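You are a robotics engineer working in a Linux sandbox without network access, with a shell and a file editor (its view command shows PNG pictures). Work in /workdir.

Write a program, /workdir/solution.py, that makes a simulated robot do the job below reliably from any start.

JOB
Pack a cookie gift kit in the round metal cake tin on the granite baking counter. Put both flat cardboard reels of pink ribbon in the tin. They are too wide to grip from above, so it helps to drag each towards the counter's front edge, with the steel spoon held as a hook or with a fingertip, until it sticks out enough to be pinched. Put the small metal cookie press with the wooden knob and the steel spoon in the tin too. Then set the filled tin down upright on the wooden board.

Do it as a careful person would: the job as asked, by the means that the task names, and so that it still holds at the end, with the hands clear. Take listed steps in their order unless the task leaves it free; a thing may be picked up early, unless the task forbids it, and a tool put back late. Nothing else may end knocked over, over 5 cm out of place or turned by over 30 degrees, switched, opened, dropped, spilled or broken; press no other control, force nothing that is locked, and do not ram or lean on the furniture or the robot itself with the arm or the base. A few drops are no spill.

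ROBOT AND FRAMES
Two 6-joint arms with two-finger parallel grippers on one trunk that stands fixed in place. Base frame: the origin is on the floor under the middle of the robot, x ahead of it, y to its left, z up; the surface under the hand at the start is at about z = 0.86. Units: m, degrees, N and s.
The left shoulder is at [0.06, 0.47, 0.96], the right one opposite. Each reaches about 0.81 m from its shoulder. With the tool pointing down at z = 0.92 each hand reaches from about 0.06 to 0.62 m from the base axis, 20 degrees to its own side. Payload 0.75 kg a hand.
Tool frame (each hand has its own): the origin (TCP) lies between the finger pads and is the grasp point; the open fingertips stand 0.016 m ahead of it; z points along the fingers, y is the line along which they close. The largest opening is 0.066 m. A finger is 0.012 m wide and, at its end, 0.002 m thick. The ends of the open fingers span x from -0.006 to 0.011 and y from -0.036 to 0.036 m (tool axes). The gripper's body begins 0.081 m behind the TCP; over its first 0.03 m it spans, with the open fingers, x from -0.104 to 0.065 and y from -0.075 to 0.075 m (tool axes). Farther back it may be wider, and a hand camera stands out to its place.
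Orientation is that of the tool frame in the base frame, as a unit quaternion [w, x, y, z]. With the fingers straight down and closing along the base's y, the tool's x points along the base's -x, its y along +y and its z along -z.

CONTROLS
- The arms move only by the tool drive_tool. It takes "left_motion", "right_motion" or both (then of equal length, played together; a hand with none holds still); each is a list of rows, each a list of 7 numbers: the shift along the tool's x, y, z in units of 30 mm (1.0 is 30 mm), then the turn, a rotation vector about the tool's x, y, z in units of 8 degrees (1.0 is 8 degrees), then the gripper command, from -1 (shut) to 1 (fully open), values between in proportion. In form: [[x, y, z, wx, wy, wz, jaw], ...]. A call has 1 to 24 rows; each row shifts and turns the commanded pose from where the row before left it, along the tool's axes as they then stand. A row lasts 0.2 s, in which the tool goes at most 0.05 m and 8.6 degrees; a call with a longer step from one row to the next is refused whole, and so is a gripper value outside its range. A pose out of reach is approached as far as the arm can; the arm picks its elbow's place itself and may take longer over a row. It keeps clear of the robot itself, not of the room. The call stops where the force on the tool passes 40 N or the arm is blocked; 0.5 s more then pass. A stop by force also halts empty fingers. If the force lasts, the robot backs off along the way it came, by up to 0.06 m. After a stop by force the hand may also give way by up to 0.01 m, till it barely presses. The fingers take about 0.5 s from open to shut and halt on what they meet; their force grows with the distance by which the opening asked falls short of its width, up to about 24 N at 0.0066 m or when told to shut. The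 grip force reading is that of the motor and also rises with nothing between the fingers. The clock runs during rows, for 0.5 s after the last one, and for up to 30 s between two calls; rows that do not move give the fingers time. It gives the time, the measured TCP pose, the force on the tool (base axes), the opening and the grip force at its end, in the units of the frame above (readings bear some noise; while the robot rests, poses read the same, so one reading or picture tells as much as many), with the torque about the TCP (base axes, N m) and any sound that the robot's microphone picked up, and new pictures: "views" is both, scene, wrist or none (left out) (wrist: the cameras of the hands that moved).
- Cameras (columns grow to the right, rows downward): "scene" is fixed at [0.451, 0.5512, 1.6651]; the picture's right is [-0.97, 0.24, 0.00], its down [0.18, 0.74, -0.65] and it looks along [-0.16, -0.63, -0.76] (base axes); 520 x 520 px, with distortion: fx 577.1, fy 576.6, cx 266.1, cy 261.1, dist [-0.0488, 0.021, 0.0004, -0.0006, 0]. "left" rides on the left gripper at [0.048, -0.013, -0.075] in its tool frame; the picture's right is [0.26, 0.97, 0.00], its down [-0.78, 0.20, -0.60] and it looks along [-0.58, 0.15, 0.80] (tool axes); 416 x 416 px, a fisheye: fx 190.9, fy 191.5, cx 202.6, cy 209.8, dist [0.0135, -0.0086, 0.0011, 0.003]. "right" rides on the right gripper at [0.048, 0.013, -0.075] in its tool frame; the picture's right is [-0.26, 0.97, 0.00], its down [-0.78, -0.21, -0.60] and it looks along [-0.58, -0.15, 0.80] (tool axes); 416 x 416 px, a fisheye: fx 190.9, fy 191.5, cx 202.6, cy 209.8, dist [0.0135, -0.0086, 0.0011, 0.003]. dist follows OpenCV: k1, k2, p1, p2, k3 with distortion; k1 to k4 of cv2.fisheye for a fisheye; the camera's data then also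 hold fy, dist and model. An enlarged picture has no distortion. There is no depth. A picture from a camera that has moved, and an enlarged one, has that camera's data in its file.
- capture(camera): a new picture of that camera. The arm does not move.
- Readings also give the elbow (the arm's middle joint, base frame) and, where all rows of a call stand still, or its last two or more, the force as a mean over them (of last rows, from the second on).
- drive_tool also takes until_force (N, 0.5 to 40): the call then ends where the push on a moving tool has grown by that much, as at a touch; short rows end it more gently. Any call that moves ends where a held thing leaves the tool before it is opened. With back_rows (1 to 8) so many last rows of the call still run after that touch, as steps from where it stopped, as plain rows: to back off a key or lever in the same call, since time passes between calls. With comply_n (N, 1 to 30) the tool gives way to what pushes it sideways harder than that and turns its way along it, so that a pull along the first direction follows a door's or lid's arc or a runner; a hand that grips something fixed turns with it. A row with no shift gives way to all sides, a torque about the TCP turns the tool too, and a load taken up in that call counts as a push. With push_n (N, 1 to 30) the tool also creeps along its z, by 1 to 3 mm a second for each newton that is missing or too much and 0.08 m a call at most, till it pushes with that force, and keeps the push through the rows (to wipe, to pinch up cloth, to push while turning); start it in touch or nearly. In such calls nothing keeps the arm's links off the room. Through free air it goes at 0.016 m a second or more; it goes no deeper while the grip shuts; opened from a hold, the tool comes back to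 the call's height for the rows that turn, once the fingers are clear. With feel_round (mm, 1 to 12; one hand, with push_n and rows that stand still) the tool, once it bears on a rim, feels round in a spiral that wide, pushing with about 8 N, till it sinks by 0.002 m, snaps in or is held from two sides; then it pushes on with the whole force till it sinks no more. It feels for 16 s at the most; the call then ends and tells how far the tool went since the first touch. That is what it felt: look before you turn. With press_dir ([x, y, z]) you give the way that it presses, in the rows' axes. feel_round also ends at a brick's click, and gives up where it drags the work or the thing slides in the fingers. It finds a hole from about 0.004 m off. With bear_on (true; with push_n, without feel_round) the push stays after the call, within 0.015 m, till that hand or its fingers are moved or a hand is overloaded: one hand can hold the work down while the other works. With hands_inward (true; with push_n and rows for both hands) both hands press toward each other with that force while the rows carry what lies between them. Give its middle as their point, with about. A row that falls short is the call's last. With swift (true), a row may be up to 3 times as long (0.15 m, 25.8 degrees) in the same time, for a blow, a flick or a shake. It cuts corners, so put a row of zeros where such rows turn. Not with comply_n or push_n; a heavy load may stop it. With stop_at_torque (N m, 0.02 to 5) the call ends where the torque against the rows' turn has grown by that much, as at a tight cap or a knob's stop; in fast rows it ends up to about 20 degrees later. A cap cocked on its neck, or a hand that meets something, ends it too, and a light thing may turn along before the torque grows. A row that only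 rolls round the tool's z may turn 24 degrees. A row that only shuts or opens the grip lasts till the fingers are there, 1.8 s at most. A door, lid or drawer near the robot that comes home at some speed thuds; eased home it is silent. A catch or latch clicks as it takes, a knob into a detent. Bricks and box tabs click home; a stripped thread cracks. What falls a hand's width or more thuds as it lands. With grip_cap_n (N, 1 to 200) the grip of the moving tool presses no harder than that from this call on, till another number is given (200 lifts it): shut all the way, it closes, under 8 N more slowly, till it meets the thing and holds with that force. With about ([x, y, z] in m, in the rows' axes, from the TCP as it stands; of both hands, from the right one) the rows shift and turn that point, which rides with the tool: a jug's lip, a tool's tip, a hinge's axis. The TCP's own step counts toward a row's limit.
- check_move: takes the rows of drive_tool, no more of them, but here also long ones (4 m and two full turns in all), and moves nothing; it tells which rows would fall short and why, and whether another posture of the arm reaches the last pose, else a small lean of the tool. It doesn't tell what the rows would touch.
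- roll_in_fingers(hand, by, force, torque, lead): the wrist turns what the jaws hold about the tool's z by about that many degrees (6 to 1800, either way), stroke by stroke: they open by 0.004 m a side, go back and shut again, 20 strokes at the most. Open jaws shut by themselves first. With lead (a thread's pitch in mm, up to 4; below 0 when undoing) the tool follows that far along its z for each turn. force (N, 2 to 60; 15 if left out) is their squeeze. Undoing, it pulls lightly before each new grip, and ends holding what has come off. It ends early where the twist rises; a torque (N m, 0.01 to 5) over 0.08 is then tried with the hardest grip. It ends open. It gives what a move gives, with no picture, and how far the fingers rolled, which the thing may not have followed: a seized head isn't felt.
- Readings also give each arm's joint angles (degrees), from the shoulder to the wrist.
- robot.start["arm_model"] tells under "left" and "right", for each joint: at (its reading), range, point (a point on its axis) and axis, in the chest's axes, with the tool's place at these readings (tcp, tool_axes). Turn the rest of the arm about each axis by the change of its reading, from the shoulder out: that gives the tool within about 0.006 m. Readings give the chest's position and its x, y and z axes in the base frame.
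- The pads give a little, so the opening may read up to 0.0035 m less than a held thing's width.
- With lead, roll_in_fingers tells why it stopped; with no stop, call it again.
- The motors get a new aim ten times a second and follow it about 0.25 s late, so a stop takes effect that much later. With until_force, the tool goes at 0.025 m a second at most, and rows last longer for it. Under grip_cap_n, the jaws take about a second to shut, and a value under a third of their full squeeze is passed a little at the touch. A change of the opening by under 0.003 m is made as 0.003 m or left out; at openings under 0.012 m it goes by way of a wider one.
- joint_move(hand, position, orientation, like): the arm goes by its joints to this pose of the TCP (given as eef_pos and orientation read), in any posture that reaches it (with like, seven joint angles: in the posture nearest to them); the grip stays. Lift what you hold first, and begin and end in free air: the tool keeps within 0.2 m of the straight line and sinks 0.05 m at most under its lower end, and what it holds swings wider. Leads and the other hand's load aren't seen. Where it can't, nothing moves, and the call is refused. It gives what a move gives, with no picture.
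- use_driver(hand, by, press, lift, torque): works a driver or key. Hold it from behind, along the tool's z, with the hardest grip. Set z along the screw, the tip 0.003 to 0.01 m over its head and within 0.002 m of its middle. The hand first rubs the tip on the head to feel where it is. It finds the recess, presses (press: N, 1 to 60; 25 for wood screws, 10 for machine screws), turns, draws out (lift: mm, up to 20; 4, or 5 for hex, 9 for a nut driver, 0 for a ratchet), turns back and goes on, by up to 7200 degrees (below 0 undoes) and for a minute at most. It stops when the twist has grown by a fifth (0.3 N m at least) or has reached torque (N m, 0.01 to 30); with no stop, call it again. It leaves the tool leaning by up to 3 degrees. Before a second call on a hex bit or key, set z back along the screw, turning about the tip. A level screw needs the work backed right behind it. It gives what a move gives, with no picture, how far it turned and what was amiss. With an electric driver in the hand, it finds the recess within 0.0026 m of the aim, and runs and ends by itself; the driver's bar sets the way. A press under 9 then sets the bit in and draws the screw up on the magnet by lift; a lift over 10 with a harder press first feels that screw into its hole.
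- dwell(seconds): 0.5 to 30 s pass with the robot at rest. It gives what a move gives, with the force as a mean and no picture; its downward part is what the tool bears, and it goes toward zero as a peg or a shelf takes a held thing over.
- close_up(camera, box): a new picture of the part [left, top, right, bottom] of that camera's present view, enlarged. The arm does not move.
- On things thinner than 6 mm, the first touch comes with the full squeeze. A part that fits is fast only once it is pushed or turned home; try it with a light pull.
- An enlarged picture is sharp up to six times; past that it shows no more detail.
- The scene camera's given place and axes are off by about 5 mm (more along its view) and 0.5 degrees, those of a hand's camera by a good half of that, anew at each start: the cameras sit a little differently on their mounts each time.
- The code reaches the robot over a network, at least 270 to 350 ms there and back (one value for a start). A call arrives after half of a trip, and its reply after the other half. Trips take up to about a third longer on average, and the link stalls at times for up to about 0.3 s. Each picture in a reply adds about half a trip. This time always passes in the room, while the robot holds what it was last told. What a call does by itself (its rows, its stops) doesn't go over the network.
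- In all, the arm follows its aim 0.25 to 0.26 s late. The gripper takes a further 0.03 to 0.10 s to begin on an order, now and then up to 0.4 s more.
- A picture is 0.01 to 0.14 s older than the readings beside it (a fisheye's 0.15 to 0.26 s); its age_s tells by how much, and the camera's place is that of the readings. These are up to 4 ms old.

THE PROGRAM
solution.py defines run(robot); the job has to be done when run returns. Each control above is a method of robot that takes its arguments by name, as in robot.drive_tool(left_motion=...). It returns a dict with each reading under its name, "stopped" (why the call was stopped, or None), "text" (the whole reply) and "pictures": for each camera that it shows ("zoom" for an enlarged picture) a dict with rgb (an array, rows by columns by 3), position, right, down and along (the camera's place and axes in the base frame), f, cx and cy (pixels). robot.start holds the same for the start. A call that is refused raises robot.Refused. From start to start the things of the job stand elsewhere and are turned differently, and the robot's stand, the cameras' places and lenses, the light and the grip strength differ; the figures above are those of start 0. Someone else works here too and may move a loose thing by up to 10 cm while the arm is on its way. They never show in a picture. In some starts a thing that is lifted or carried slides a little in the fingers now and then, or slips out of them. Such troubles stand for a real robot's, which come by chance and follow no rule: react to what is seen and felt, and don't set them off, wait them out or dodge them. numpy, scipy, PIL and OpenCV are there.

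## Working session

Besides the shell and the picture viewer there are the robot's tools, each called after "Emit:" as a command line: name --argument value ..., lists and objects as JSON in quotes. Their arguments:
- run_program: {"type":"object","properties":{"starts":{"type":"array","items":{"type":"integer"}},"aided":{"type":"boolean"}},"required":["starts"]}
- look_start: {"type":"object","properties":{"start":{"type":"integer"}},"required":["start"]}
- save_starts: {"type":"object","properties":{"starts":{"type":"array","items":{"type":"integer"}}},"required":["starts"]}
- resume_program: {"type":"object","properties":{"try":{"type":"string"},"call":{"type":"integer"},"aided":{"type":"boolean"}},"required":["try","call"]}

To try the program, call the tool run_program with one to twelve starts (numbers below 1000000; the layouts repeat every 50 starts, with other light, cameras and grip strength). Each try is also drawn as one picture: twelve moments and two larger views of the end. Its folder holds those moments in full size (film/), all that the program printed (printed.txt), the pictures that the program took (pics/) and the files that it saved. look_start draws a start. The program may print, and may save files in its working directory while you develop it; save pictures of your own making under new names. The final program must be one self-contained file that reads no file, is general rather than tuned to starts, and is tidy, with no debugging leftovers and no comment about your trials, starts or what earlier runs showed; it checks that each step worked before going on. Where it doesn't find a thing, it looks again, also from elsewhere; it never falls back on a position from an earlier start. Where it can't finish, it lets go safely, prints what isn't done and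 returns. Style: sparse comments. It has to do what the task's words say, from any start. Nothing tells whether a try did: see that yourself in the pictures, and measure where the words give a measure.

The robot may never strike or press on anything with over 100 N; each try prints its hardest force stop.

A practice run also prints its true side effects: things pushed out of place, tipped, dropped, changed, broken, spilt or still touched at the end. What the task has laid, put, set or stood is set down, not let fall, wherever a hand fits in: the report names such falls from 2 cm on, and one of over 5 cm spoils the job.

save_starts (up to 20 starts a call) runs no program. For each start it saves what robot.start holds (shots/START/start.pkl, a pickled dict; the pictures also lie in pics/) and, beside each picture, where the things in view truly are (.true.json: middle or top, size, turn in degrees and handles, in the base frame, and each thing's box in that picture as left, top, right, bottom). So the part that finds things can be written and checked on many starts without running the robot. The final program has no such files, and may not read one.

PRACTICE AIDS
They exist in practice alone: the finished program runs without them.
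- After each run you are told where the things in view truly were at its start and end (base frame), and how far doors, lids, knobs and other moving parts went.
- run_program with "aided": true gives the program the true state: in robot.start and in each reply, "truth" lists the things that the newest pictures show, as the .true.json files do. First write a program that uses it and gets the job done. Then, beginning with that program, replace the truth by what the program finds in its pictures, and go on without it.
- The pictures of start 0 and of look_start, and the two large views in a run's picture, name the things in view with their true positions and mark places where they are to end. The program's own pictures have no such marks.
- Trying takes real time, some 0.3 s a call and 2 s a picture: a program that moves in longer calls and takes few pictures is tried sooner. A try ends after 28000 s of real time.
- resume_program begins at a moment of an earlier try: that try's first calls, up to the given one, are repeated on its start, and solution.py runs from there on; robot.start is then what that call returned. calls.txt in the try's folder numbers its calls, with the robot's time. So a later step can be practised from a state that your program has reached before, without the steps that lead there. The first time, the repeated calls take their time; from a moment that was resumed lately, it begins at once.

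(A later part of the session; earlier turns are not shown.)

```bash
cd /workdir && cat src/15_find.py
```

```text
# ---------------------------------------------------------------- finding things

class Thing:
    """Where a thing was seen. `sure` grows with the quality of the sighting."""

    def __init__(self, xy, sure=1.0, yaw=0.0):
        self.xy, self.sure, self.yaw = np.array(xy[:2], float), float(sure), float(yaw)


def work_area(step):
    return Grid(0.14, 0.70, -0.48, 0.36, step)


def hues(rgb):
    """Warmth (red over blue) and redness (red over green)."""
    r, g, b = np.moveaxis(np.maximum(rgb, 0) + 8, -1, 0)
    return (r - b) / (r + b), (r - g) / (r + g)


def is_wood(rgb):
    warmth, redness = hues(rgb)
    return (warmth > 0.17) & (warmth < 0.62) & (redness < 0.5 * warmth)


def vividness(rgb):
    return np.clip((np.ptp(rgb, axis=-1) - 40) / 30, 0, 1).astype(np.float32)


def behind_tin(view, points, foot):
    """Which points are hidden by a tin whose foot has this middle."""
    hidden = np.zeros(points.shape[:-1], bool)
    for z in foot[2] + np.linspace(0, TIN_H, 5):
        sight = view.p + (points - view.p) * (view.p[2] - z) / (view.p[2] - points[..., 2:])
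        hidden |= np.linalg.norm((sight - foot)[..., :2], axis=-1) < TIN_R + 0.004
    return hidden


def ring_mean(image, inner, outer, step):
    n = int(outer / step) + 1
    r = np.hypot(*np.mgrid[-n:n + 1, -n:n + 1]) * step
    kernel = ((r >= inner) & (r <= outer)).astype(np.float32)
    return cv2.filter2D(image.astype(np.float32), -1, kernel / kernel.sum(), borderType=cv2.BORDER_CONSTANT)


def peaks(score, grid, least, spacing):
    score, found = score.copy(), []
    while score.max() > least and len(found) < 5:
        i, j = np.unravel_index(score.argmax(), score.shape)
        found.append(Thing(grid.place([i, j]), score[i, j]))
        cv2.circle(score, (int(j), int(i)), int(spacing / grid.step), 0, -1)
    return found


def sharpness(view, point):
    """Up to 1 for a thing seen from close by and from above."""
    d = view.p - point
    return float(np.clip(view.f[0] * d[2] / (d @ d) * 1e-3, 0, 1.2) / 1.2)


OFFSETS = np.arange(-16, 16.1, 0.5) * 1e-3
AROUND = heading(np.arange(0, 360, 1.0))


def ring_colours(view, xy, radius, z):
    """Colours round a level circle: one row for each degree, one column for each radial offset."""
    rgb, _, seen = view.colours(at(xy, z) + AROUND[:, None] * np.maximum(radius + OFFSETS, 0)[:, None])
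    return rgb, seen[:, 20:45].all(1)


def ring_shift(inside, use, slack):
    """The shift of a circle that lays it where `inside` falls most steeply outward, and that fall."""
    smooth = cv2.GaussianBlur(inside.astype(np.float32), (0, 0), 2.0, sigmaY=1.0)
    fall = (np.roll(smooth, 3, 1) - np.roll(smooth, -3, 1))[::3][use[::3]]
    shifts = np.array(list(itertools.product(OFFSETS[18:-18], OFFSETS[18:-18], [-slack, 0, slack])))
    r = shifts[:, :2] @ AROUND[::3][use[::3], :2].T + shifts[:, 2:]
    score = fall[np.arange(len(fall)), np.rint((r - OFFSETS[0]) / 0.0005).astype(int)].mean(1)
    best = score > score.max() - 0.03 * abs(score.max()) - 1e-6
    return shifts[best, :2].mean(0), score.max()


def fit_tan_disc(view, thing, radius, z, far_side_only=False):
    for _ in range(2):
        rgb, use = ring_colours(view, thing.xy, radius, z)
        if far_side_only:
            use &= AROUND @ (view.p - at(thing.xy, z)) < 0.15 * (view.p[2] - z)
        if use.mean() < 0.35:
            return None
        yellow = rgb[..., 1] - rgb[..., 2]
        typical = max(np.median(yellow[use, 16:26]), 10)
        inside = np.clip(yellow[:, 16:26].mean(1, keepdims=True), 0.45 * typical, typical)
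        shift, fall = ring_shift(np.clip(yellow / inside, 0, 1), use, 0.0007)
        thing = Thing(thing.xy + shift)
    thing.sure = fall * np.sqrt(use.mean()) * sharpness(view, at(thing.xy, z))
    return thing if fall > 0.2 else None


def find_reels(view, level):
    grid = work_area(0.002)
    rgb, _, detail = view.plan_view(grid, TOP + REEL_H + 0.003)
    warmth, redness = hues(blur(rgb, 0.8))
    seen = detail > 0.15
    card = seen & (warmth > 0.17) & (warmth < 0.62) & (redness > 0.25 * warmth) & (redness < 0.75 * warmth)
    bright = card * np.clip((rgb[..., 1] - rgb[..., 2]) / 40, 0, 1)
    score = ring_mean((card + bright) / 2 - (seen & ~card), 0, REEL_R - 0.003, grid.step)
    score -= 1.2 * ring_mean(bright, REEL_R + 0.004, REEL_R + 0.012, grid.step)
    reels = [fit_tan_disc(view, reel, REEL_R, level(reel.xy) + REEL_H) for reel in peaks(score, grid, 0.25, 0.055)]
    return [reel for reel in reels if reel]


def find_press(view, level):
    grid = Grid(0.16, 0.66, -0.38, 0.32, 0.0015)
    rgb, _, detail = view.plan_view(grid, TOP + PRESS_H + 0.003)
    warmth, redness = hues(blur(rgb, 0.8))
    wood = (detail > 0.25) & (warmth > 0.2) & (warmth < 0.62) & (redness < 0.55 * warmth) & (rgb[..., 0] > 80)
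    score = ring_mean(wood, 0, KNOB_R - 0.002, grid.step) - 1.5 * ring_mean(wood, KNOB_R + 0.003, 0.026, grid.step)
    score -= ring_mean(detail < 0.25, 0, 0.02, grid.step)
    score -= np.maximum(ring_mean(wood, 0.022, 0.04, grid.step) - 0.12, 0)
    knobs = [fit_tan_disc(view, knob, KNOB_R, level(knob.xy) + PRESS_H, True) for knob in peaks(score, grid, 0.5, 0.04)]
    return [knob for knob in knobs if knob]


def find_held_reel(view, hand):
    """The middle of a pinched reel in tool axes, from the angle that its ribbon spans."""
    rgb = blur(view.rgb * view.balance, 0.7)
    warmth, redness = hues(rgb)
    pink = (redness > 0.25) & (redness > 0.9 * warmth) & (rgb[..., 0] - rgb[..., 1] > 18)
    pink = cv2.morphologyEx(pink.astype(np.uint8), cv2.MORPH_OPEN, np.ones((1, 7)))
    labels = cv2.connectedComponents(cv2.dilate(pink, np.ones((25, 3))))[1] * pink
    sizes = np.bincount(labels.ravel(), minlength=2)[1:]
    if sizes.max() < 800:
        return None
    rays = view.rays_local(np.argwhere(labels == 1 + sizes.argmax())[:, ::-1]) @ hand.cam_R.T
    low, high = np.percentile(np.arctan2(rays[:, 0], rays[:, 2]), [0.3, 99.7])
    way = np.array([np.sin((low + high) / 2), 0, np.cos((low + high) / 2)])
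    return hand.cam_p * [1, 0, 1] + way * RIBBON_R / np.sin((high - low) / 2)


def round_tin(view, foot):
    """Along the outline of a tin whose foot has this middle: how much it looks like anything but the tin."""
    outward = AROUND @ (view.p - foot) > TIN_R
    low, low_seen = ring_colours(view, foot, TIN_FOOT, foot[2])
    rim, rim_seen = ring_colours(view, foot, TIN_R, foot[2] + TIN_H)
    use = np.where(outward, low_seen, rim_seen)
    looks = []
    for rgb in (low, rim):
        grey = log_grey(rgb)
        grain = np.abs(2 * grey - np.roll(grey, 2, 0) - np.roll(grey, -2, 0))
        typical = np.percentile(grain[use, 40:], 70) if use.any() else 1
        looks.append(np.clip(grain / (typical + 1e-3), vividness(rgb), 1))
    return np.where(outward[:, None], *looks), use


def fit_tin(view, tin, ground):
    match = tin.sure
    for _ in range(2):
        foot = at(tin.xy, ground(tin.xy))
        outside, use = round_tin(view, foot)
        if use.mean() < 0.25:
            return None
        shift, fall = ring_shift(-outside, use, 0.001)
        tin = Thing(tin.xy + shift, 3 * (match * fall - 0.05) * use.mean() * sharpness(view, foot + TIN_H * UP))
    return tin if tin.sure > 0.015 and tin.xy[0] < 0.635 else None


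def find_swing(view, pivot, outward, discs):
    """By how many degrees a held tin has swung round the fingers, from the tan discs (middle, radius) in it."""
    rgb = view.rgb * view.balance
    tan = blur((is_wood(rgb) * np.clip((rgb[..., 1] - rgb[..., 2]) / 45, 0, 1)).astype(np.float32), 0.7)
    rings = np.array([np.vstack([middle + (radius + d) * AROUND[::10] for middle, radius in discs]) for d in (-0.002, 0.002)])

    def match(angles):
        R = turn(UP, angles[0]) @ turn(np.cross(UP, outward), angles[1])
        uv = view.pixels(pivot + (rings - pivot) @ R.T).astype(np.float32)
        (inner, outer), seen = (cv2.remap(image, uv, None, cv2.INTER_LINEAR) for image in (tan, view.usable))
        return ((inner - outer) * seen.all(0)).mean()

    best = max(itertools.product(range(-15, 16), range(-8, 9)), key=match)
    note("swing", best, round(match(best), 2))  #DEV
    return best[0] if match(best) > 0.08 else 0


def find_tin(view, ground):
    """The tin's outline is where grain and colour end: its rim or, on the camera's side, its foot."""
    grid, rough, margin = work_area(0.002), roughness(view), 60
    levels = []
    for z in (TOP + 0.004, TOP + TIN_H + 0.004):
        rgb, uv, detail = view.plan_view(grid, z)
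        grain = cv2.remap(rough, uv[..., 0], uv[..., 1], cv2.INTER_LINEAR)
        image = blur(np.maximum(grain, vividness(rgb)), 1)
        levels.append(np.pad(np.where(detail > 0.2, image, np.nan), margin, constant_values=np.nan))

    def shifted(level, by):
        i, j = margin + np.rint(by[:2] / grid.step).astype(int)
        return level[i:i + grid.shape[0], j:j + grid.shape[1]]

    toward, steps = view.p - grid.points(TOP), []
    for way in AROUND[::10]:
        foot, rim = (shifted(level, (r + 0.002) * way) - np.fmax(*(shifted(level, (r - d) * way) for d in (0.008, 0.016)))
                     for level, r in zip(levels, (TIN_FOOT, TIN_R)))
        steps.append(np.where(toward @ way > TIN_R, foot, rim))
    granite, seen = (ring_mean(image * (detail > 0.2), 0, 0.08, grid.step) for image in (grain, 1))
    score = np.nansum(steps, 0) / (np.isfinite(steps).sum(0) + 8) - np.maximum(granite / (seen + 0.05) - 0.25, 0)
    return list(filter(None, (fit_tin(view, tin, ground) for tin in peaks(score, grid, 0.25, 0.08)[:2])))


def turned_copies(image, grid, yaws):
    """For each yaw, the image turned so that its columns follow that heading, and a map from there to places."""
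    n = int(np.hypot(*image.shape[:2]))
    for yaw in yaws:
        c, s = heading(yaw)[:2]
        M = np.array([[s, c, 0], [c, -s, 0]])
        M[:, 2] = np.array(image.shape[1::-1]) / 2 - M[:, :2] @ [n / 2, n / 2]
        yield yaw, cv2.warpAffine(image, M, (n, n), flags=cv2.INTER_LINEAR | cv2.WARP_INVERSE_MAP), \
            lambda ij, M=M: grid.place((M @ [ij[1], ij[0], 1])[::-1])


def box_mean(image, length, width, step):
    return cv2.blur(image, (int(length / step) | 1, int(width / step) | 1), borderType=cv2.BORDER_CONSTANT)


def board_evidence(view, grid, tin_foot):
    """1 for wood, -1 for anything else, 0 for what is out of view."""
    rgb, _, detail = view.plan_view(grid, TOP + BOARD_H)
    if tin_foot is not None:
        detail = detail * ~behind_tin(view, grid.points(TOP + BOARD_H), tin_foot)
    return (np.where(is_wood(blur(rgb, 0.7)), 1, -1) * (detail > 0.12)).astype(np.float32)


def board_shows(view, board, tin_foot):
    """Whether the board lies where it was seen, as far as the tin leaves it in view; None if too little shows."""
    grid = Grid.around(board.xy, 0.16, 0.003)
    evidence = board_evidence(view, grid, tin_foot)
    along, across, _ = np.moveaxis(np.abs((grid.points(0) - at(board.xy, 0)) @ turn(UP, board.yaw)), -1, 0)
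    beyond = np.maximum(along - BOARD_L / 2, across - BOARD_W / 2)
    inside, around = evidence[beyond < -0.004], evidence[(beyond > 0.008) & (beyond < 0.026)]
    note("  board shows", (inside > 0).sum(), (inside < 0).sum(), (around > 0).sum(), (around < 0).sum())  #DEV
    if np.count_nonzero(inside) >= 60:
        return bool((inside < 0).sum() + (around > 0).sum() < 0.25 * (inside > 0).sum())


def find_board(view, tin_foot=None):
    best = None
    for step in (0.005, 0.002):
        grid = Grid.around(best.xy, 0.16, step) if best else Grid(0.2, 0.75, -0.25, 0.45, step)
        evidence = board_evidence(view, grid, tin_foot)
        yaws = best.yaw + np.arange(-5, 5.1, 1) if best else np.arange(-90, 90, 6)
        best = Thing((0, 0), 0)
        for yaw, image, place in turned_copies(evidence, grid, yaws):
            score = 2.33 * box_mean(image, BOARD_L, BOARD_W, step)
            score -= 1.33 * box_mean(image, BOARD_L + 0.027, BOARD_W + 0.027, step)
            if score.max() > best.sure:
                best = Thing(place(np.argwhere(score > score.max() - 1e-3).mean(0)), score.max(), yaw)
        if best.sure < (0.75 if tin_foot is None else 0.2):
            return []
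    return [best]


def find_spoon(view, edge, tin_foot, press):
    """The handle is a smooth strip, darker or lighter than the granite; the bowl a smooth patch at its narrow end."""
    best = None
    for step in (0.002, 0.001):
        grid = Grid.around(best.xy, 0.125, step) if best else Grid(0.16, 0.60, -0.36, 0.36, step)
        rgb, _, detail = view.plan_view(grid, TOP + 0.004)
        points = grid.points(TOP)
        seen = (detail > 0.3) & (points[..., 0] > edge(points[..., 1]) + 0.002)
        seen &= ~behind_tin(view, points, tin_foot)
        if press:
            seen &= np.linalg.norm(points[..., :2] - press.xy, axis=-1) > PRESS_R
        if seen.sum() < 1000:
            return []
        grey = blur(np.sqrt(np.maximum(rgb.mean(-1), 1)), 0.0008 / step)
        grey = np.where(seen, grey, np.median(grey[seen]))
        fine = np.abs(grey - blur(grey, 0.002 / step))
        fine = np.minimum(fine / np.percentile(fine[seen], 60), 1)
        scale = np.percentile(np.abs(np.gradient(grey, axis=0))[seen], 60)
        yaws = best.yaw + np.arange(-3, 3.1, 0.75) if best else np.arange(0, 180, 2.5)
        best = Thing((0, 0), 0)

        def moved(image, length, axis=1):
            return np.roll(image, -int(round(length / step)), axis)

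        for yaw, image, place in turned_copies(np.dstack([grey, fine, seen]).astype(np.float32), grid, yaws):
            g, inside = image[..., 0], (image[..., 2] > 0.99).astype(np.float32)
            beside = box_mean(g, 0.02, 0.005, step)
            left, right = moved(beside, 0.011, 0), moved(beside, -0.011, 0)
            strip = np.maximum(*(box_mean(np.tanh(d / 1.2) * inside, 0.12, 0.003, step)
                                 for d in (np.minimum(left, right) - g, g - np.maximum(left, right))))
            smooth = (0.72 - np.minimum(np.abs(np.gradient(g, axis=1)) / scale, 1)) * inside
            flank = box_mean(smooth + 0.1 * (1 - inside), 0.12, 0.005, step)
            strip -= 2 * np.maximum(np.maximum(moved(flank, 0.012, 0), moved(flank, -0.012, 0)) - 0.05, 0)
            grip, beyond = box_mean(smooth, 0.06, 0.003, step), box_mean(smooth, 0.02, 0.004, step)
            patch = smooth + (0.72 - image[..., 1]) * inside
            bowl = np.minimum(box_mean(patch, 0.046, 0.026, step), 0.4) - box_mean(patch, 0.08, 0.07, step)
            for way in (1, -1):
                score = strip + moved(grip, -way * 0.033) - 0.5 * np.maximum(moved(beyond, -way * 0.077), 0)
                score += 1.5 * moved(bowl, way * 0.095)
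                if score.max() > best.sure:
                    middle = place(np.unravel_index(score.argmax(), score.shape)) + way * 0.03 * heading(yaw)[:2]
                    best = Thing(middle, score.max(), wrap(yaw + 90 - 90 * way))
        if best.sure < 0.3:
            return []
    return [best]


def find_spoon_in_tin(view, foot, spoon):
    """Near where it was laid, the handle shows as two long, straight edges across the tin."""
    grid, best = Grid.around(foot, 0.1), Thing(spoon.xy, 0)
    rgb, _, detail = view.plan_view(grid, foot[2] + TIN_H - 0.008)
    inside = (detail > 0.3) & (np.linalg.norm((grid.points(0) - foot)[..., :2], axis=-1) < TIN_R)
    layers = np.dstack([blur(np.sqrt(np.maximum(rgb, 0) + 10), 0.7), inside]).astype(np.float32)
    for yaw, image, place in turned_copies(layers, grid, spoon.yaw + np.arange(-30, 31, 2)):
        across, along = (np.linalg.norm(g, axis=-1) for g in np.gradient(image[..., :3], axis=(0, 1)))
        edge = box_mean(np.tanh(np.maximum(across - 2 * along, 0) / 2.5) * image[..., 3], 0.1, 0, grid.step)
        score = np.max([np.minimum(np.roll(edge, -n, 0), np.roll(edge, n, 0)) for n in (2, 3, 4, 5)], 0)
        if score.max() > best.sure:
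            point, way = place(np.unravel_index(score.argmax(), score.shape)), heading(yaw)[:2]
            best = Thing(point + way * ((spoon.xy - point) @ way), score.max(), yaw)
    note("  spoon in tin", round(best.sure, 2), round(best.yaw), round(spoon.yaw))  #DEV
    return best if best.sure > 0.27 else None


def find_edge(views):
    """The counter's front edge as x over y: a straight, bright line where the granite's grain ends."""
    grid = Grid(0.14, 0.44, -0.42, 0.32)
    pooled, weight = np.zeros(grid.shape + (2,), np.float32), np.zeros(grid.shape, np.float32)
    for view in views:
        rgb, _, detail = view.plan_view(grid, TOP)
        g = blur(np.sqrt(np.maximum(rgb.mean(-1), 1)), 0.8)
        seen = (detail > 0.35) & (grid.points(TOP)[..., 0] < view.p[0] + 0.1)
        if seen[160:].sum() < 3000:
            continue
        rough = np.abs(g - cv2.blur(g, (13, 1)))
        rough = np.minimum(rough / np.percentile(rough[160:][seen[160:]], 65), 1)
        w = cv2.erode((detail * seen).astype(np.float32), np.ones((5, 13)))
        pooled += np.dstack([rough, np.tanh(np.gradient(g, axis=0) / 0.6)]) * w[..., None]
        weight += w
    best = (0.3, None)
    for slope in np.arange(-0.05, 0.051, 0.004):
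        shear = np.float32([[1, 0, 0], [-slope, 1, -slope * grid.origin[1] / grid.step]])
        total, count = (cv2.warpAffine(a, shear, grid.shape[::-1]).sum(1) for a in (pooled, weight))
        rough, fall = (total / (count[:, None] + 10)).T
        for i in range(16, 200):
            if count[i - 12:i + 25].min() > 40:
                score = 3 * (min(rough[i + 6:i + 25].mean(), 0.6) - max(rough[i - 12:i].mean(), 0.38))
                score += fall[i] - fall[i + 4] - 1.5 * np.abs(fall[i + 9:i + 70]).max()
                if score > best[0]:
                    best = (score, np.poly1d([slope, grid.origin[0] + i * grid.step]))
    note('edge', best)  #DEV
    return best[1]
```

```bash
cd /workdir && cat src/30_job.py
```

```text
# ---------------------------------------------------------------- what is where

def spoon_outline():
    """Points of the spoon's underside; its x axis runs from its middle to its bowl."""
    bowl = AROUND[::30] * [BOWL_L / 2, BOWL_W / 2, 0] + [(SPOON_L - BOWL_L) / 2, 0, -0.002]
    return np.vstack([bowl, np.linspace([-SPOON_L / 2, 0, 0], [SPOON_L / 2 - BOWL_L, 0, 0], 14)])


class Scene:
    """What the cameras have shown of the counter."""
    PARK = np.array([0.10, 0.27, 1.12])
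    # Places to look from: x, y, z and lean. The left hand takes those with y > 0.
    ROUND = [(0.30, 0.15, 1.08, 0), (0.42, 0.06, 1.06, 18), (0.33, 0.07, 1.08, 0),
             (0.36, -0.30, 1.08, 0), (0.47, -0.18, 1.06, 12), (0.34, -0.08, 1.08, 0)]
    WIDER = [(0.27, 0.27, 1.03, 0), (0.40, 0.14, 1.02, 10), (0.52, 0.03, 1.02, 35), (0.27, 0.03, 1.01, 0),
             (0.42, -0.04, 1.02, 12), (0.55, -0.12, 1.04, 28), (0.45, -0.33, 1.04, 0), (0.28, -0.20, 1.01, 0)]

    def __init__(self, robot):
        self.robot = robot
        self.counter = Counter()
        self.hands = self.right, self.left = [Hand(robot, name, self.counter) for name in ("right", "left")]
        self.edge = self.clutter = self.tin = self.board = self.press = self.spoon = self.view = None
        self.reels = []

    def things(self):
        return [thing for thing in (self.tin, self.board, self.press, self.spoon, *self.reels) if thing]

    def name_of(self, thing):
        return next((name for name in ("tin", "board", "press", "spoon") if getattr(self, name) is thing), "reel")

    def in_tin(self, xy):
        return self.tin is not None and apart(xy, self.tin.xy) < TIN_R

    def contents(self):
        return [thing for thing in (*self.reels, self.press, self.spoon) if thing and self.in_tin(thing.xy)]

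    def on_board(self, xy, inset=0.0):
        if self.board is None:
            return False
        along, across = np.abs(at(xy - self.board.xy, 0) @ turn(UP, self.board.yaw))[:2]
        return bool(along < BOARD_L / 2 - inset and across < BOARD_W / 2 - inset)

    def ground(self, xy):
        return TOP + BOARD_H * self.on_board(xy)

    def level(self, xy):
        """The height of the counter, the board or the tin's floor at a place."""
        return self.ground(self.tin.xy) + TIN_FLOOR if self.in_tin(xy) else self.ground(xy)

    def tin_foot(self):
        return at(self.tin.xy, self.ground(self.tin.xy))

    def support(self, xy):
        return self.level(xy) + REEL_H * any(apart(xy, reel.xy) < REEL_R for reel in self.reels)

    def shift_tin(self, xy, turned=0.0):
        for thing in self.contents():
            thing.xy = xy + turn(UP, turned)[:2, :2] @ (thing.xy - self.tin.xy)
            thing.yaw, thing.sure = thing.yaw + turned, 0
        self.tin.xy = np.array(xy)

    def prisms(self, *without):
        prisms = [prism(reel.xy, self.level(reel.xy) + REEL_H, REEL_R) for reel in self.reels if reel not in without]
        if self.tin and self.tin not in without:
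            prisms.append(prism(self.tin.xy, self.ground(self.tin.xy) + TIN_H, TIN_R, hollow=True))
        if self.board and self.board not in without:
            prisms.append(prism(self.board.xy, TOP + BOARD_H, 0, (BOARD_L / 2, BOARD_W / 2), self.board.yaw))
        if self.press and self.press not in without:
            xy, base = self.press.xy, self.support(self.press.xy)
            prisms += [prism(xy, base + STAR_H, PRESS_R), prism(xy, base + PRESS_H, KNOB_R)]
        if self.spoon and self.spoon not in without:
            xy, yaw = self.spoon.xy, self.spoon.yaw
            for s, radius in ((0.065, BOWL_W / 2), (0.02, 0.006), (-0.015, 0.006), (-0.05, 0.006), (-0.08, 0.006)):
                top = self.level(xy) + 0.008 + self.in_tin(xy) * (0.044 - 0.25 * s)
                prisms.append(prism(xy + s * heading(yaw)[:2], top, radius, (0.012, 0), yaw))
        return prisms

    def obstacles(self, *without, counter=True):
        prisms = self.prisms(*without) + [prism((-0.1, 0), 0.81, 0, (0.27, 0.62))]
        if counter:
            yaw = -np.degrees(np.arctan(self.edge[1]))
            prisms.append(prism(at((self.edge(0), 0), 0) + 0.5 * heading(yaw), TOP, 0, (0.5, 2), yaw))
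        return Obstacles(prisms, self.clutter)

    def move(self, hand, p, R, *without):
        if self.clutter:
            hand.travel(self.obstacles(*without), p, R)
        else:
            hand.follow([(p, R)], 0.04)

    def park(self, hand):
        place = self.PARK * [1, hand.side, 1]
        if np.linalg.norm(hand.pose()[0] - place) > 0.04:
            self.move(hand, place, DOWN)

    def go(self, hand, p, R, *without):
        self.park(self.left if hand is self.right else self.right)
        self.move(hand, p, R, *without)

    def map_counter(self):
        scene = View(self.robot.start["pictures"]["scene"])
        self.counter.add(scene, 0.3)
        for hands in ((), self.hands):
            for hand in hands:
                self.park(hand)
            for y in (-0.22, 0.12):
                middle = np.array([0.41, y, TOP])
                half = min(0.27 * scene.f[0] / np.linalg.norm(middle - scene.p), scene.size / 2)
                u, v = np.clip(scene.pixels(middle), half, scene.size - half)
                box = [int(u - half), int(v - half), int(u + half), int(v + half)]
                self.counter.add(View(self.robot.close_up(camera="scene", box=box)["pictures"]["zoom"]))

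    def look_from(self, stops):
        views = []
        for x, y, z, lean in stops:
            hand = self.left if y > 0 else self.right
            pose = np.array([x, y, z]), tool_frame(-25 * hand.side * (lean > 0), lean)
            if self.clutter and hand.gap(self.obstacles(), *pose) < 0.01:
                continue
            self.go(hand, *pose)
            view = hand.look()
            if not self.clutter:
                hand.open_views.append(view)
            if view.located:
                views.append(view)
                if not self.clutter:
                    self.counter.add(view)
        return views

    def plausible(self, sightings):
        """Without the reflections in the tin's wall, and the faint look-alikes in the board's grain."""
        return [t for t in sightings if not 0.066 < apart(t.xy, self.tin.xy) < 0.108
                and (t.sure > 0.3 or self.in_tin(t.xy) or not self.on_board(t.xy, -0.01))]

    def take_stock(self, views):
        """Find everything anew. Only what was put in the tin, and the board under it, may stay hidden."""
        def sightings(least, find, *more):
            return sorted((t for view in views for t in find(view, *more) if t.sure > least), key=lambda t: -t.sure)

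        self.board = next(iter(sightings(1.25, find_board)), self.board)
        tin = next(iter(sightings(0.035, find_tin, self.ground)), None)
        if tin is None:
            return False
        if self.tin:
            self.shift_tin(tin.xy)
        self.tin, packed = tin, self.contents()
        if not (self.board and any(board_shows(view, self.board, self.tin_foot()) for view in views)):
            self.board = next(iter(sightings(0.2, find_board, self.tin_foot())), None)
        reels = self.plausible(sightings(0.1, find_reels, self.level)) + [reel for reel in self.reels if reel in packed]
        self.reels = []
        for reel in reels:
            if len(self.reels) < 2 and all(apart(reel.xy, other.xy) > 0.04 for other in self.reels):
                self.reels.append(reel)
        press, spoon = (thing if thing in packed else None for thing in (self.press, self.spoon))
        self.press = next(iter(self.plausible(sightings(0.15 if press else 0.09, find_press, self.support))), press)
        spoons = sightings(1.6 if spoon else 1.35, find_spoon, self.edge, self.tin_foot(), self.press)
        self.spoon = next(iter(spoons), spoon)
        note("survey", self.edge.c, [(self.name_of(t), t.xy.round(4), round(t.sure, 2), round(t.yaw)) for t in self.things()])  #DEV
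        return len(self.things()) == 6

    def survey(self):
        """Look over the whole counter with both hands, and from more places if anything is missing."""
        views = []
        for stops in (self.ROUND, self.WIDER):
            views += self.look_from(stops)
            self.edge = self.edge or find_edge(views)
            complete = self.edge and self.take_stock(views)
            if self.edge and self.tin and not self.clutter:
                self.clutter = Clutter(views, self.edge, Obstacles(self.prisms() + [prism(self.tin.xy, TOP, TIN_R)]))
                LOG.append(dict(tag="clutter", height=self.clutter.height))  #DEV
                for hand in self.hands:
                    hand.calibrate()
            if complete:
                return
        if not self.clutter:
            raise Trouble("the tin or the counter's edge is not to be seen")

    def observe(self, hand):
        """Look, and bring up to date what is in view. Returns the things that were seen."""
        view = self.view = hand.look()
        seen = []

        def update(things, sightings, clearly):
            pairs = itertools.product(filter(None, things), sightings)
            for thing, sighting in sorted(pairs, key=lambda pair: apart(pair[0].xy, pair[1].xy)):
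                gone = apart(thing.xy, sighting.xy)
                if thing in seen or sighting not in sightings or gone > (0.16 if sighting.sure > clearly else 0.012):
                    continue
                sightings.remove(sighting)
                seen.append(thing)
                if sighting.sure > 0.6 * thing.sure or (gone > 0.007 and sighting.sure > clearly):
                    if thing is self.tin and gone > 0.004:
                        self.shift_tin(sighting.xy)
                    thing.xy, thing.yaw, thing.sure = sighting.xy, sighting.yaw, sighting.sure
                note("  seen", self.name_of(thing), sighting.xy.round(4), round(sighting.yaw), round(sighting.sure, 2), "gone", mm(gone))  #DEV

        update([self.board], [board for board in find_board(view) if board.sure > 1.25], 0)
        update([self.tin], find_tin(view, self.ground), 0.06)
        update(self.reels, self.plausible(find_reels(view, self.level)), 0.12)
        update([self.press], self.plausible(find_press(view, self.support)), 0.15)
        if self.spoon and not self.in_tin(self.spoon.xy):
            spoons = find_spoon(view, self.edge, self.tin_foot(), self.press)
            update([self.spoon], [spoon for spoon in spoons if spoon.sure > 1.3], 1.55)
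        return seen

    def look_down_on(self, hand, thing, height):
        obstacles, now = self.obstacles(), hand.pose()[1]

        def pose(R):
            aside = height * (-UP - unit(R @ [-0.08, 0, 1])) * [1, 1, 0]
            return at(thing.xy, TOP + height) + aside - R @ hand.cam_p, R

        frames = sorted(((lean + 0.1 * np.degrees(np.linalg.norm(rotvec(now.T @ R))), R)
                         for lean, yaw, roll in itertools.product(range(0, 41, 10), range(-60, 61, 30), (0, -90, 90))
                         for R in [tool_frame(yaw, lean, roll)]), key=lambda pair: pair[0])
        view = choose([pose(R) for _, R in frames], lambda pose: hand.gap(obstacles, *pose, load=hand.load), 0.02, 0.005)
        if view is None:
            return []
        self.go(hand, *view)
        return self.observe(hand)

    def find_again(self, hand, thing):
        for height in (0.23, 0.30):
            seen = self.look_down_on(hand, thing, height)
            if thing in seen:
                return seen
        raise Trouble("the %s is not to be seen" % self.name_of(thing))

    def confirm(self, hand, thing, within=0.008):
        """Look from where the hand stands, and go on only if all lies where it was expected."""
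        before, yaw = [(other, other.xy) for other in self.things()], thing.yaw
        here = hand.pose()
        elsewhere = thing not in self.observe(hand)
        if elsewhere:
            self.find_again(hand, thing)
        for other, xy in before:
            if apart(xy, other.xy) > (within if other is thing else 0.025):
                raise Moved("the %s has moved" % self.name_of(other))
        if thing is self.spoon and abs(wrap(thing.yaw - yaw)) > 8:
            raise Moved("the spoon has turned")
        if elsewhere:
            self.go(hand, *here)
            self.view = hand.look()
```

```bash
cd /workdir && sed -n 1,330p src/40_steps.py
```

```text
# ---------------------------------------------------------------- the job

def raised(pose, by):
    return pose[0] + by * UP, pose[1]


def backed(pose, by):
    return pose[0] - by * pose[1][:, 2], pose[1]


def tip_at(point, R):
    return point - R @ FINGERTIP, R


def upper_normal(R):
    return R[:, 1] * np.sign(R[2, 1])


def facing(hand, xy, spread, step=15):
    """Headings round the one in which the arm reaches out to a place, the most natural first."""
    ahead = 0.7 * bearing(xy - hand.chain.shoulder[:2])
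    return [ahead + d for d in sorted(range(-spread, spread + 1, step), key=abs)]


class Job(Scene):
    OVERHANG = 0.024
    HELD = np.array([0.004, 0.0, 0.037])
    SAG = 7

    def close_on(self, hand, pose, opening, before):
        hand.set_jaws(opening)
        hand.reach(*before)
        hand.follow([pose], 0.008)
        hand.set_jaws(0)

    def take(self, hand, pose, points, *moving):
        """Count the points as the hand's load; if the step fails, it goes back to this pose."""
        def put_back():
            self.move(hand, *raised(pose, 0.03), *moving)
            hand.follow([pose], 0.006)

        hand.load, hand.put_back = (points - pose[0]) @ pose[1], put_back

    def let_go(self, hand, pose, opening, rise=0.075):
        hand.load = None
        hand.set_jaws(opening, 3)
        hand.follow([raised(pose, rise)], 0.012)
        hand.set_jaws(MAX_OPEN)

    def withdraw(self, hand):
        """Set down whatever is still held, and get the hand clear."""
        put_back, hand.put_back = hand.put_back, None
        if hand.load is not None and hand.width > 0.0003:
            if put_back:
                put_back()
            else:
                p, R = hand.pose()
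                with contextlib.suppress(Trouble):
                    hand.follow([(p + (TOP - (p + hand.load @ R.T)[:, 2].min()) * UP, R)], 0.006, until_force=12)
        hand.load, pose = None, hand.pose()
        if pose[0][2] < TOP + 0.11:
            hand.set_jaws(hand.width + 0.018, 2)
            pose = backed(pose, 0.035 * (pose[1][2, 2] > -0.6))
            ways = [hand.aside(pose, TOP + 0.11 - pose[0][2], back) for back in (0, 0.015, 0.03, 0.06)]
            hand.follow([pose, next((way for way in ways if hand.at_ease(*way)), ways[-1])], 0.012)
        hand.set_jaws(MAX_OPEN)

    def check_hold(self, hand, name, least, most):
        if not least < hand.width < most or hand.squeeze < 10:
            raise Trouble("the %s is not in the fingers" % name)

    def over_tin(self, hand, plan):
        """Bring the load to the first pose of a plan that is made for the tin as it stands then."""
        for _ in range(4):
            poses = plan()
            if poses is None:
                raise Trouble("no room in the tin")
            xy = self.tin.xy
            self.go(hand, *poses[0])
            try:
                self.confirm(hand, self.tin)
                return [(p + at(self.tin.xy - xy, 0), R) for p, R in poses]
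            except Moved:
                self.find_again(hand, self.tin)
        raise Trouble("the tin keeps moving")

    def floor_spots(self, radius):
        """Places on the tin's floor, and the room round a disc of this radius at each."""
        rings = [r * AROUND[::n, :2] for r, n in ((0, 360), (0.015, 40), (0.028, 15), (0.036, 12), (0.044, 10))]
        spots = self.tin.xy + np.vstack(rings)
        points = np.c_[spots, np.full(len(spots), self.level(self.tin.xy) + 0.005)]
        return spots, Obstacles(self.prisms(self.board, self.spoon)).gaps(points) - radius

    def counter_spots(self, radius, *without):
        """Places on the counter, and the room round a disc of this radius at each."""
        points = Grid(0.3, 0.56, -0.34, 0.12, 0.01).points(TOP + 0.005).reshape(-1, 3)
        gaps = self.obstacles(*without, counter=False).gaps(points)
        return points[:, :2], np.minimum(gaps, points[:, 0] - self.edge(points[:, 1])) - radius

    # ---- reels

    def overhang(self, xy):
        return self.edge(xy[1]) + REEL_R - xy[0]

    def pinch_pose(self, xy, R):
        """The pose that has the lower finger just under an overhanging reel and clear of the counter."""
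        rim = at(xy, TOP) - REEL_R * unit(at(R[:, 2], 0))
        depth = min((self.edge(rim[1]) - rim[0] - 0.005) / R[0, 2], 0.024)
        return rim + R @ ([0, 0, depth] - FINGERTIP) + 0.024 * upper_normal(R), R

    def pinch_room(self, reel, xy, R):
        pose = self.pinch_pose(xy, R)
        if not self.right.at_ease(*pose):
            return -1
        return self.right.room(self.obstacles(reel, counter=False), (pose, backed(pose, 0.04)), 0.064)

    def pinch_frame(self, reel, xy, lean=66):
        frames = [tool_frame(yaw, lean, -90) for yaw in (0, -10, 10, -20, 20, -30)]
        return choose(frames, lambda R: self.pinch_room(reel, xy, R), 0.012, 0.002)

    def slide_gap(self, obstacles, path):
        """How close a reel comes to other things along a path, not counting how close it lies at the start."""
        points = np.vstack([np.linspace(a, b, 12) for a, b in zip(path, path[1:])])
        gaps = obstacles.gaps(np.c_[points, np.full(len(points), self.level(path[0]) + 0.004)]) - REEL_R
        gone = np.linalg.norm(points - path[0], axis=1)
        return float((gaps + np.maximum(0.008 - gaps[0] - 0.2 * gone, 0)).min())

    def way_to_edge(self, reel):
        """The cost and path of the best slide that leaves the reel where it can be pinched."""
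        obstacles, best = self.obstacles(reel, counter=False), (np.inf, None)
        for y in reel.xy[1] + np.arange(-0.2, 0.201, 0.02):
            goal = np.array([self.edge(y) + REEL_R - self.OVERHANG, y])
            R = self.pinch_frame(reel, goal)
            if R is None:
                continue
            awkward = 12 * max(0.012 - self.pinch_room(reel, goal, R), 0) + 0.1 * abs(R[1, 2])
            corners = [[]] + [[np.array([max(reel.xy[0] + dx, self.edge(y) + 0.03), y])] for dx in (0, -0.03, 0.03)]
            for corner in corners:
                path = [reel.xy, *corner, goal]
                cost = np.linalg.norm(np.diff(path, axis=0), axis=1).sum() + 0.02 * len(corner) + awkward
                cost += 25 * max(0.01 - self.slide_gap(obstacles, path), 0)
                best = min(best, (cost, path), key=lambda b: b[0])
        return best

    def fingertip_frame(self, reel, path):
        hand, obstacles, top = self.right, self.obstacles(reel), self.level(reel.xy) + REEL_H

        def room(R):
            ends = [tip_at(at(xy, top), R) for xy in path]
            return hand.room(obstacles, ends + [raised(ends[0], 0.06), raised(ends[-1], 0.06)], 0)

        frames = [tool_frame(yaw, lean, roll) for lean in (0, 12, 24, 35) for roll in (0, -90)
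                  for yaw in ((0, 30, -30, 60) if lean == 0 else facing(hand, reel.xy, 40, 20))]
        return choose(frames, room, 0.01, 0.003)

    def slide(self, reel, path):
        """Drag a reel along a path with the tip of the shut fingers pressed on it."""
        hand, top = self.right, self.level(reel.xy) + REEL_H
        behind = np.array([0.0 if self.in_tin(reel.xy) else 0.01, 0])
        R = self.fingertip_frame(reel, [xy + behind for xy in path])
        if R is None:
            raise Trouble("no room for a fingertip on the reel")

        def tip(xy, height):
            return tip_at(at(xy + behind, top + height), R)

        self.go(hand, *tip(reel.xy, 0.06))
        self.confirm(hand, reel)
        hand.set_jaws(0)
        hand.reach(*tip(reel.xy, 0.009))
        hand.follow([tip(reel.xy, -0.004)], 0.006)
        hand.follow([tip(xy, -0.004) for xy in (reel.xy, *path[1:])], 0.008)
        here = hand.pose()
        reel.xy, reel.sure = (here[0] + here[1] @ FINGERTIP)[:2] - behind, 0
        hand.follow([raised(here, 0.012), raised(here, 0.06)], 0.012)
        hand.set_jaws(MAX_OPEN)
        if reel not in self.observe(hand):
            self.find_again(hand, reel)

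    def pinch(self, reel):
        hand = self.right
        R = self.pinch_frame(reel, reel.xy)
        self.go(hand, *raised(backed(self.pinch_pose(reel.xy, R), 0.05), 0.045))
        self.confirm(hand, reel, 0.005)
        pose = self.pinch_pose(reel.xy, R)
        self.close_on(hand, pose, 0.064, backed(pose, 0.03))
        self.check_hold(hand, "reel", 0.015, 0.04)
        self.reels.remove(reel)
        hand.load, hand.put_back = cylinder_points(self.HELD, [0, 1, 0], REEL_R, REEL_H), self.lay_aside
        hand.follow([raised(pose, 0.05)], 0.01)

    def held_reel(self, view):
        hand = self.right
        self.check_hold(hand, "reel", 0.015, 0.03)
        middle = find_held_reel(view, hand)
        note("held", None if middle is None else mm(middle))  #DEV
        if middle is None:
            raise Trouble("the reel is not in the fingers")
        hand.load = cylinder_points(middle, [0, 1, 0], REEL_R, REEL_H)
        return middle

    def lay_poses(self, held, xy, yaw, lean):
        """Over the rim; the held reel touching the floor; the lower finger having let it down; up again."""
        R0, R1, ahead = tool_frame(yaw, 30, -90), tool_frame(yaw, lean, -90), heading(yaw)
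        foot = at(xy, self.level(xy)) + REEL_R * ahead
        touch = foot - R0 @ (held + [0, 0, REEL_R]) + REEL_H / 2 * upper_normal(R0), R0
        clear = tip_at(foot - 0.076 * ahead + 0.018 * UP + MAX_OPEN / 2 * upper_normal(R1), R1)
        return [raised(touch, 0.08), touch, clear, raised(clear, 0.07)]

    def plan_lay(self, held, spots, rooms):
        hand, obstacles = self.right, self.obstacles(counter=False)
        load = cylinder_points(held, [0, 1, 0], REEL_R, REEL_H)

        def room(option):
            poses = self.lay_poses(held, spots[option[0]], *option[1:])
            gap = min(rooms[option[0]], hand.room(obstacles, poses[2:], MAX_OPEN))
            return gap if gap < -0.008 else min(gap, hand.room(obstacles, poses[:2], MAX_OPEN, load))

        options = [(i, yaw, lean) for i in np.argsort(-rooms)[:20] for yaw in facing(hand, spots[i], 75) for lean in (30, 20, 10)]
        best = choose(options, room, 0.012, -0.008)
        note("lay", best, best and mm(room(best)))  #DEV
        return best and self.lay_poses(held, spots[best[0]], *best[1:])

    def let_down(self, touch, clear, away):
        """Stand the held reel on its far edge, and let it down along the lower finger."""
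        hand = self.right
        hand.reach(*raised(touch, 0.07))
        hand.reach(*raised(touch, 0.012), 0.012)
        hand.follow([touch], 0.006)
        self.check_hold(hand, "reel", 0.015, 0.035)
        hand.load = None
        hand.set_jaws(MAX_OPEN, 6)
        hand.follow([clear], 0.004)
        hand.follow([away], 0.015)

    def lay_aside(self):
        poses = self.plan_lay(self.HELD, *self.counter_spots(REEL_R))
        if poses is None:
            raise Trouble("no room on the counter")
        self.move(self.right, *poses[0])
        self.let_down(*poses[1:])

    def lay_in_tin(self):
        hand = self.right
        held = self.held_reel(hand.look())
        _, touch, clear, away = self.over_tin(hand, lambda: self.plan_lay(held, *self.floor_spots(REEL_R)))
        slid = touch[1] @ (self.held_reel(self.view) - held)
        self.let_down((touch[0] - slid, touch[1]), clear, away)
        reel = Thing(touch[0] + touch[1] @ (held + [0, 0, REEL_R]) - REEL_R * unit(at(touch[1][:, 2], 0)), 0)
        self.reels.append(reel)
        self.find_again(hand, reel)

    def make_room(self, radius):
        """Slide the reels in the tin to its wall, side by side, till a disc of this radius fits on the floor."""
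        packed = [reel for reel in self.reels if self.in_tin(reel.xy)]
        across = heading(bearing(self.tin.xy - self.right.chain.shoulder[:2]) + 90)[:2]
        for reel in 2 * sorted(packed, key=lambda reel: apart(reel.xy, self.tin.xy)):
            if self.floor_spots(radius)[1].max() > 0.007:
                return
            obstacles = self.obstacles(reel, self.board, counter=False)

            def cost(path):
                beside = [abs(apart(path[1], other.xy) - 2 * REEL_R - 0.002) for other in packed if other is not reel]
                place = min(beside, default=-abs((path[1] - self.tin.xy) @ across))
                return place + 0.2 * apart(*path) + 10 * max(-0.002 - self.slide_gap(obstacles, path), 0)

            paths = sorted(([reel.xy, self.tin.xy + (TIN_INSIDE - REEL_R) * way] for way in AROUND[::4, :2]), key=cost)
            path = next((path for path in paths[:15] if self.fingertip_frame(reel, path) is not None), None)
            if path and apart(*path) > 0.005:
                self.slide(reel, path)

    def pack_reel(self):
        ways = [(self.way_to_edge(reel), reel) for reel in self.reels if not self.in_tin(reel.xy)]
        (cost, path), reel = min(ways, key=lambda way: way[0][0])
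        note("slide", round(cost, 3), path and np.round(path, 4).tolist(), mm(self.overhang(reel.xy)))  #DEV
        if self.overhang(reel.xy) < 0.018 or self.pinch_frame(reel, reel.xy) is None:
            if path is None:
                raise Trouble("no way to the edge for a reel")
            return self.slide(reel, path)
        self.make_room(REEL_R)
        if self.plan_lay(self.HELD, *self.floor_spots(REEL_R)) is None:
            if not self.bring_tin_near():
                raise Trouble("no room in the tin")
        else:
            self.pinch(reel)
            self.lay_in_tin()

    # ---- cookie press

    def knob_pose(self, xy, R):
        return tip_at(at(xy, self.support(xy) + 0.027) + 0.009 * R[:, 2], R)

    def plan_press_down(self, hand, lean, stacked):
        """Poses over and on the roomiest place of the tin's floor or, if allowed, on a reel."""
        obstacles = self.obstacles(self.press, self.board, counter=False)
        spots, rooms = self.floor_spots(PRESS_R)
        places = [(spots[i], rooms[i]) for i in np.argsort(-rooms)[:8]]
        if stacked:
            places += [(0.8 * reel.xy + 0.2 * self.tin.xy, 0.003) for reel in self.reels if self.in_tin(reel.xy)]

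        def room(option):
            (xy, spare), yaw = option
            pose = self.knob_pose(xy, tool_frame(yaw, lean))
            return min(spare + 0.002, hand.room(obstacles, (pose, raised(pose, 0.078)), 0.04))

        best = choose(itertools.product(places, facing(hand, self.tin.xy, 135)), room, min(rooms.max(), 0.008) + 0.001 + stacked, 0.004)
        note("press down", hand.name, lean, mm(rooms.max()), best, best and mm(room(best)))  #DEV
        if best:
            pose = self.knob_pose(best[0][0], tool_frame(best[1], lean))
            return [raised(pose, 0.078), pose]

    def plan_press(self, stacked):
        obstacles = self.obstacles(self.press)
        for lean, hand in itertools.product((0, 10, 18, 26, 34), self.hands):
            def room(R):
                pose = self.knob_pose(self.press.xy, R)
                poses = pose, backed(pose, 0.06), raised(pose, 0.03)
                return hand.room(obstacles, poses, 0.044) if hand.at_ease(*poses[2]) else -1

            R = choose([tool_frame(yaw, lean) for yaw in facing(hand, self.press.xy, 90)], room, 0.012, 0.006)
            if R is not None and self.plan_press_down(hand, lean, stacked):
                return hand, lean, R

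    def pack_press(self):
        self.make_room(PRESS_R)
        press, plan = self.press, self.plan_press(self.floor_spots(PRESS_R)[1].max() < 0.003)
        if plan is None and self.bring_tin_near():
            return
```

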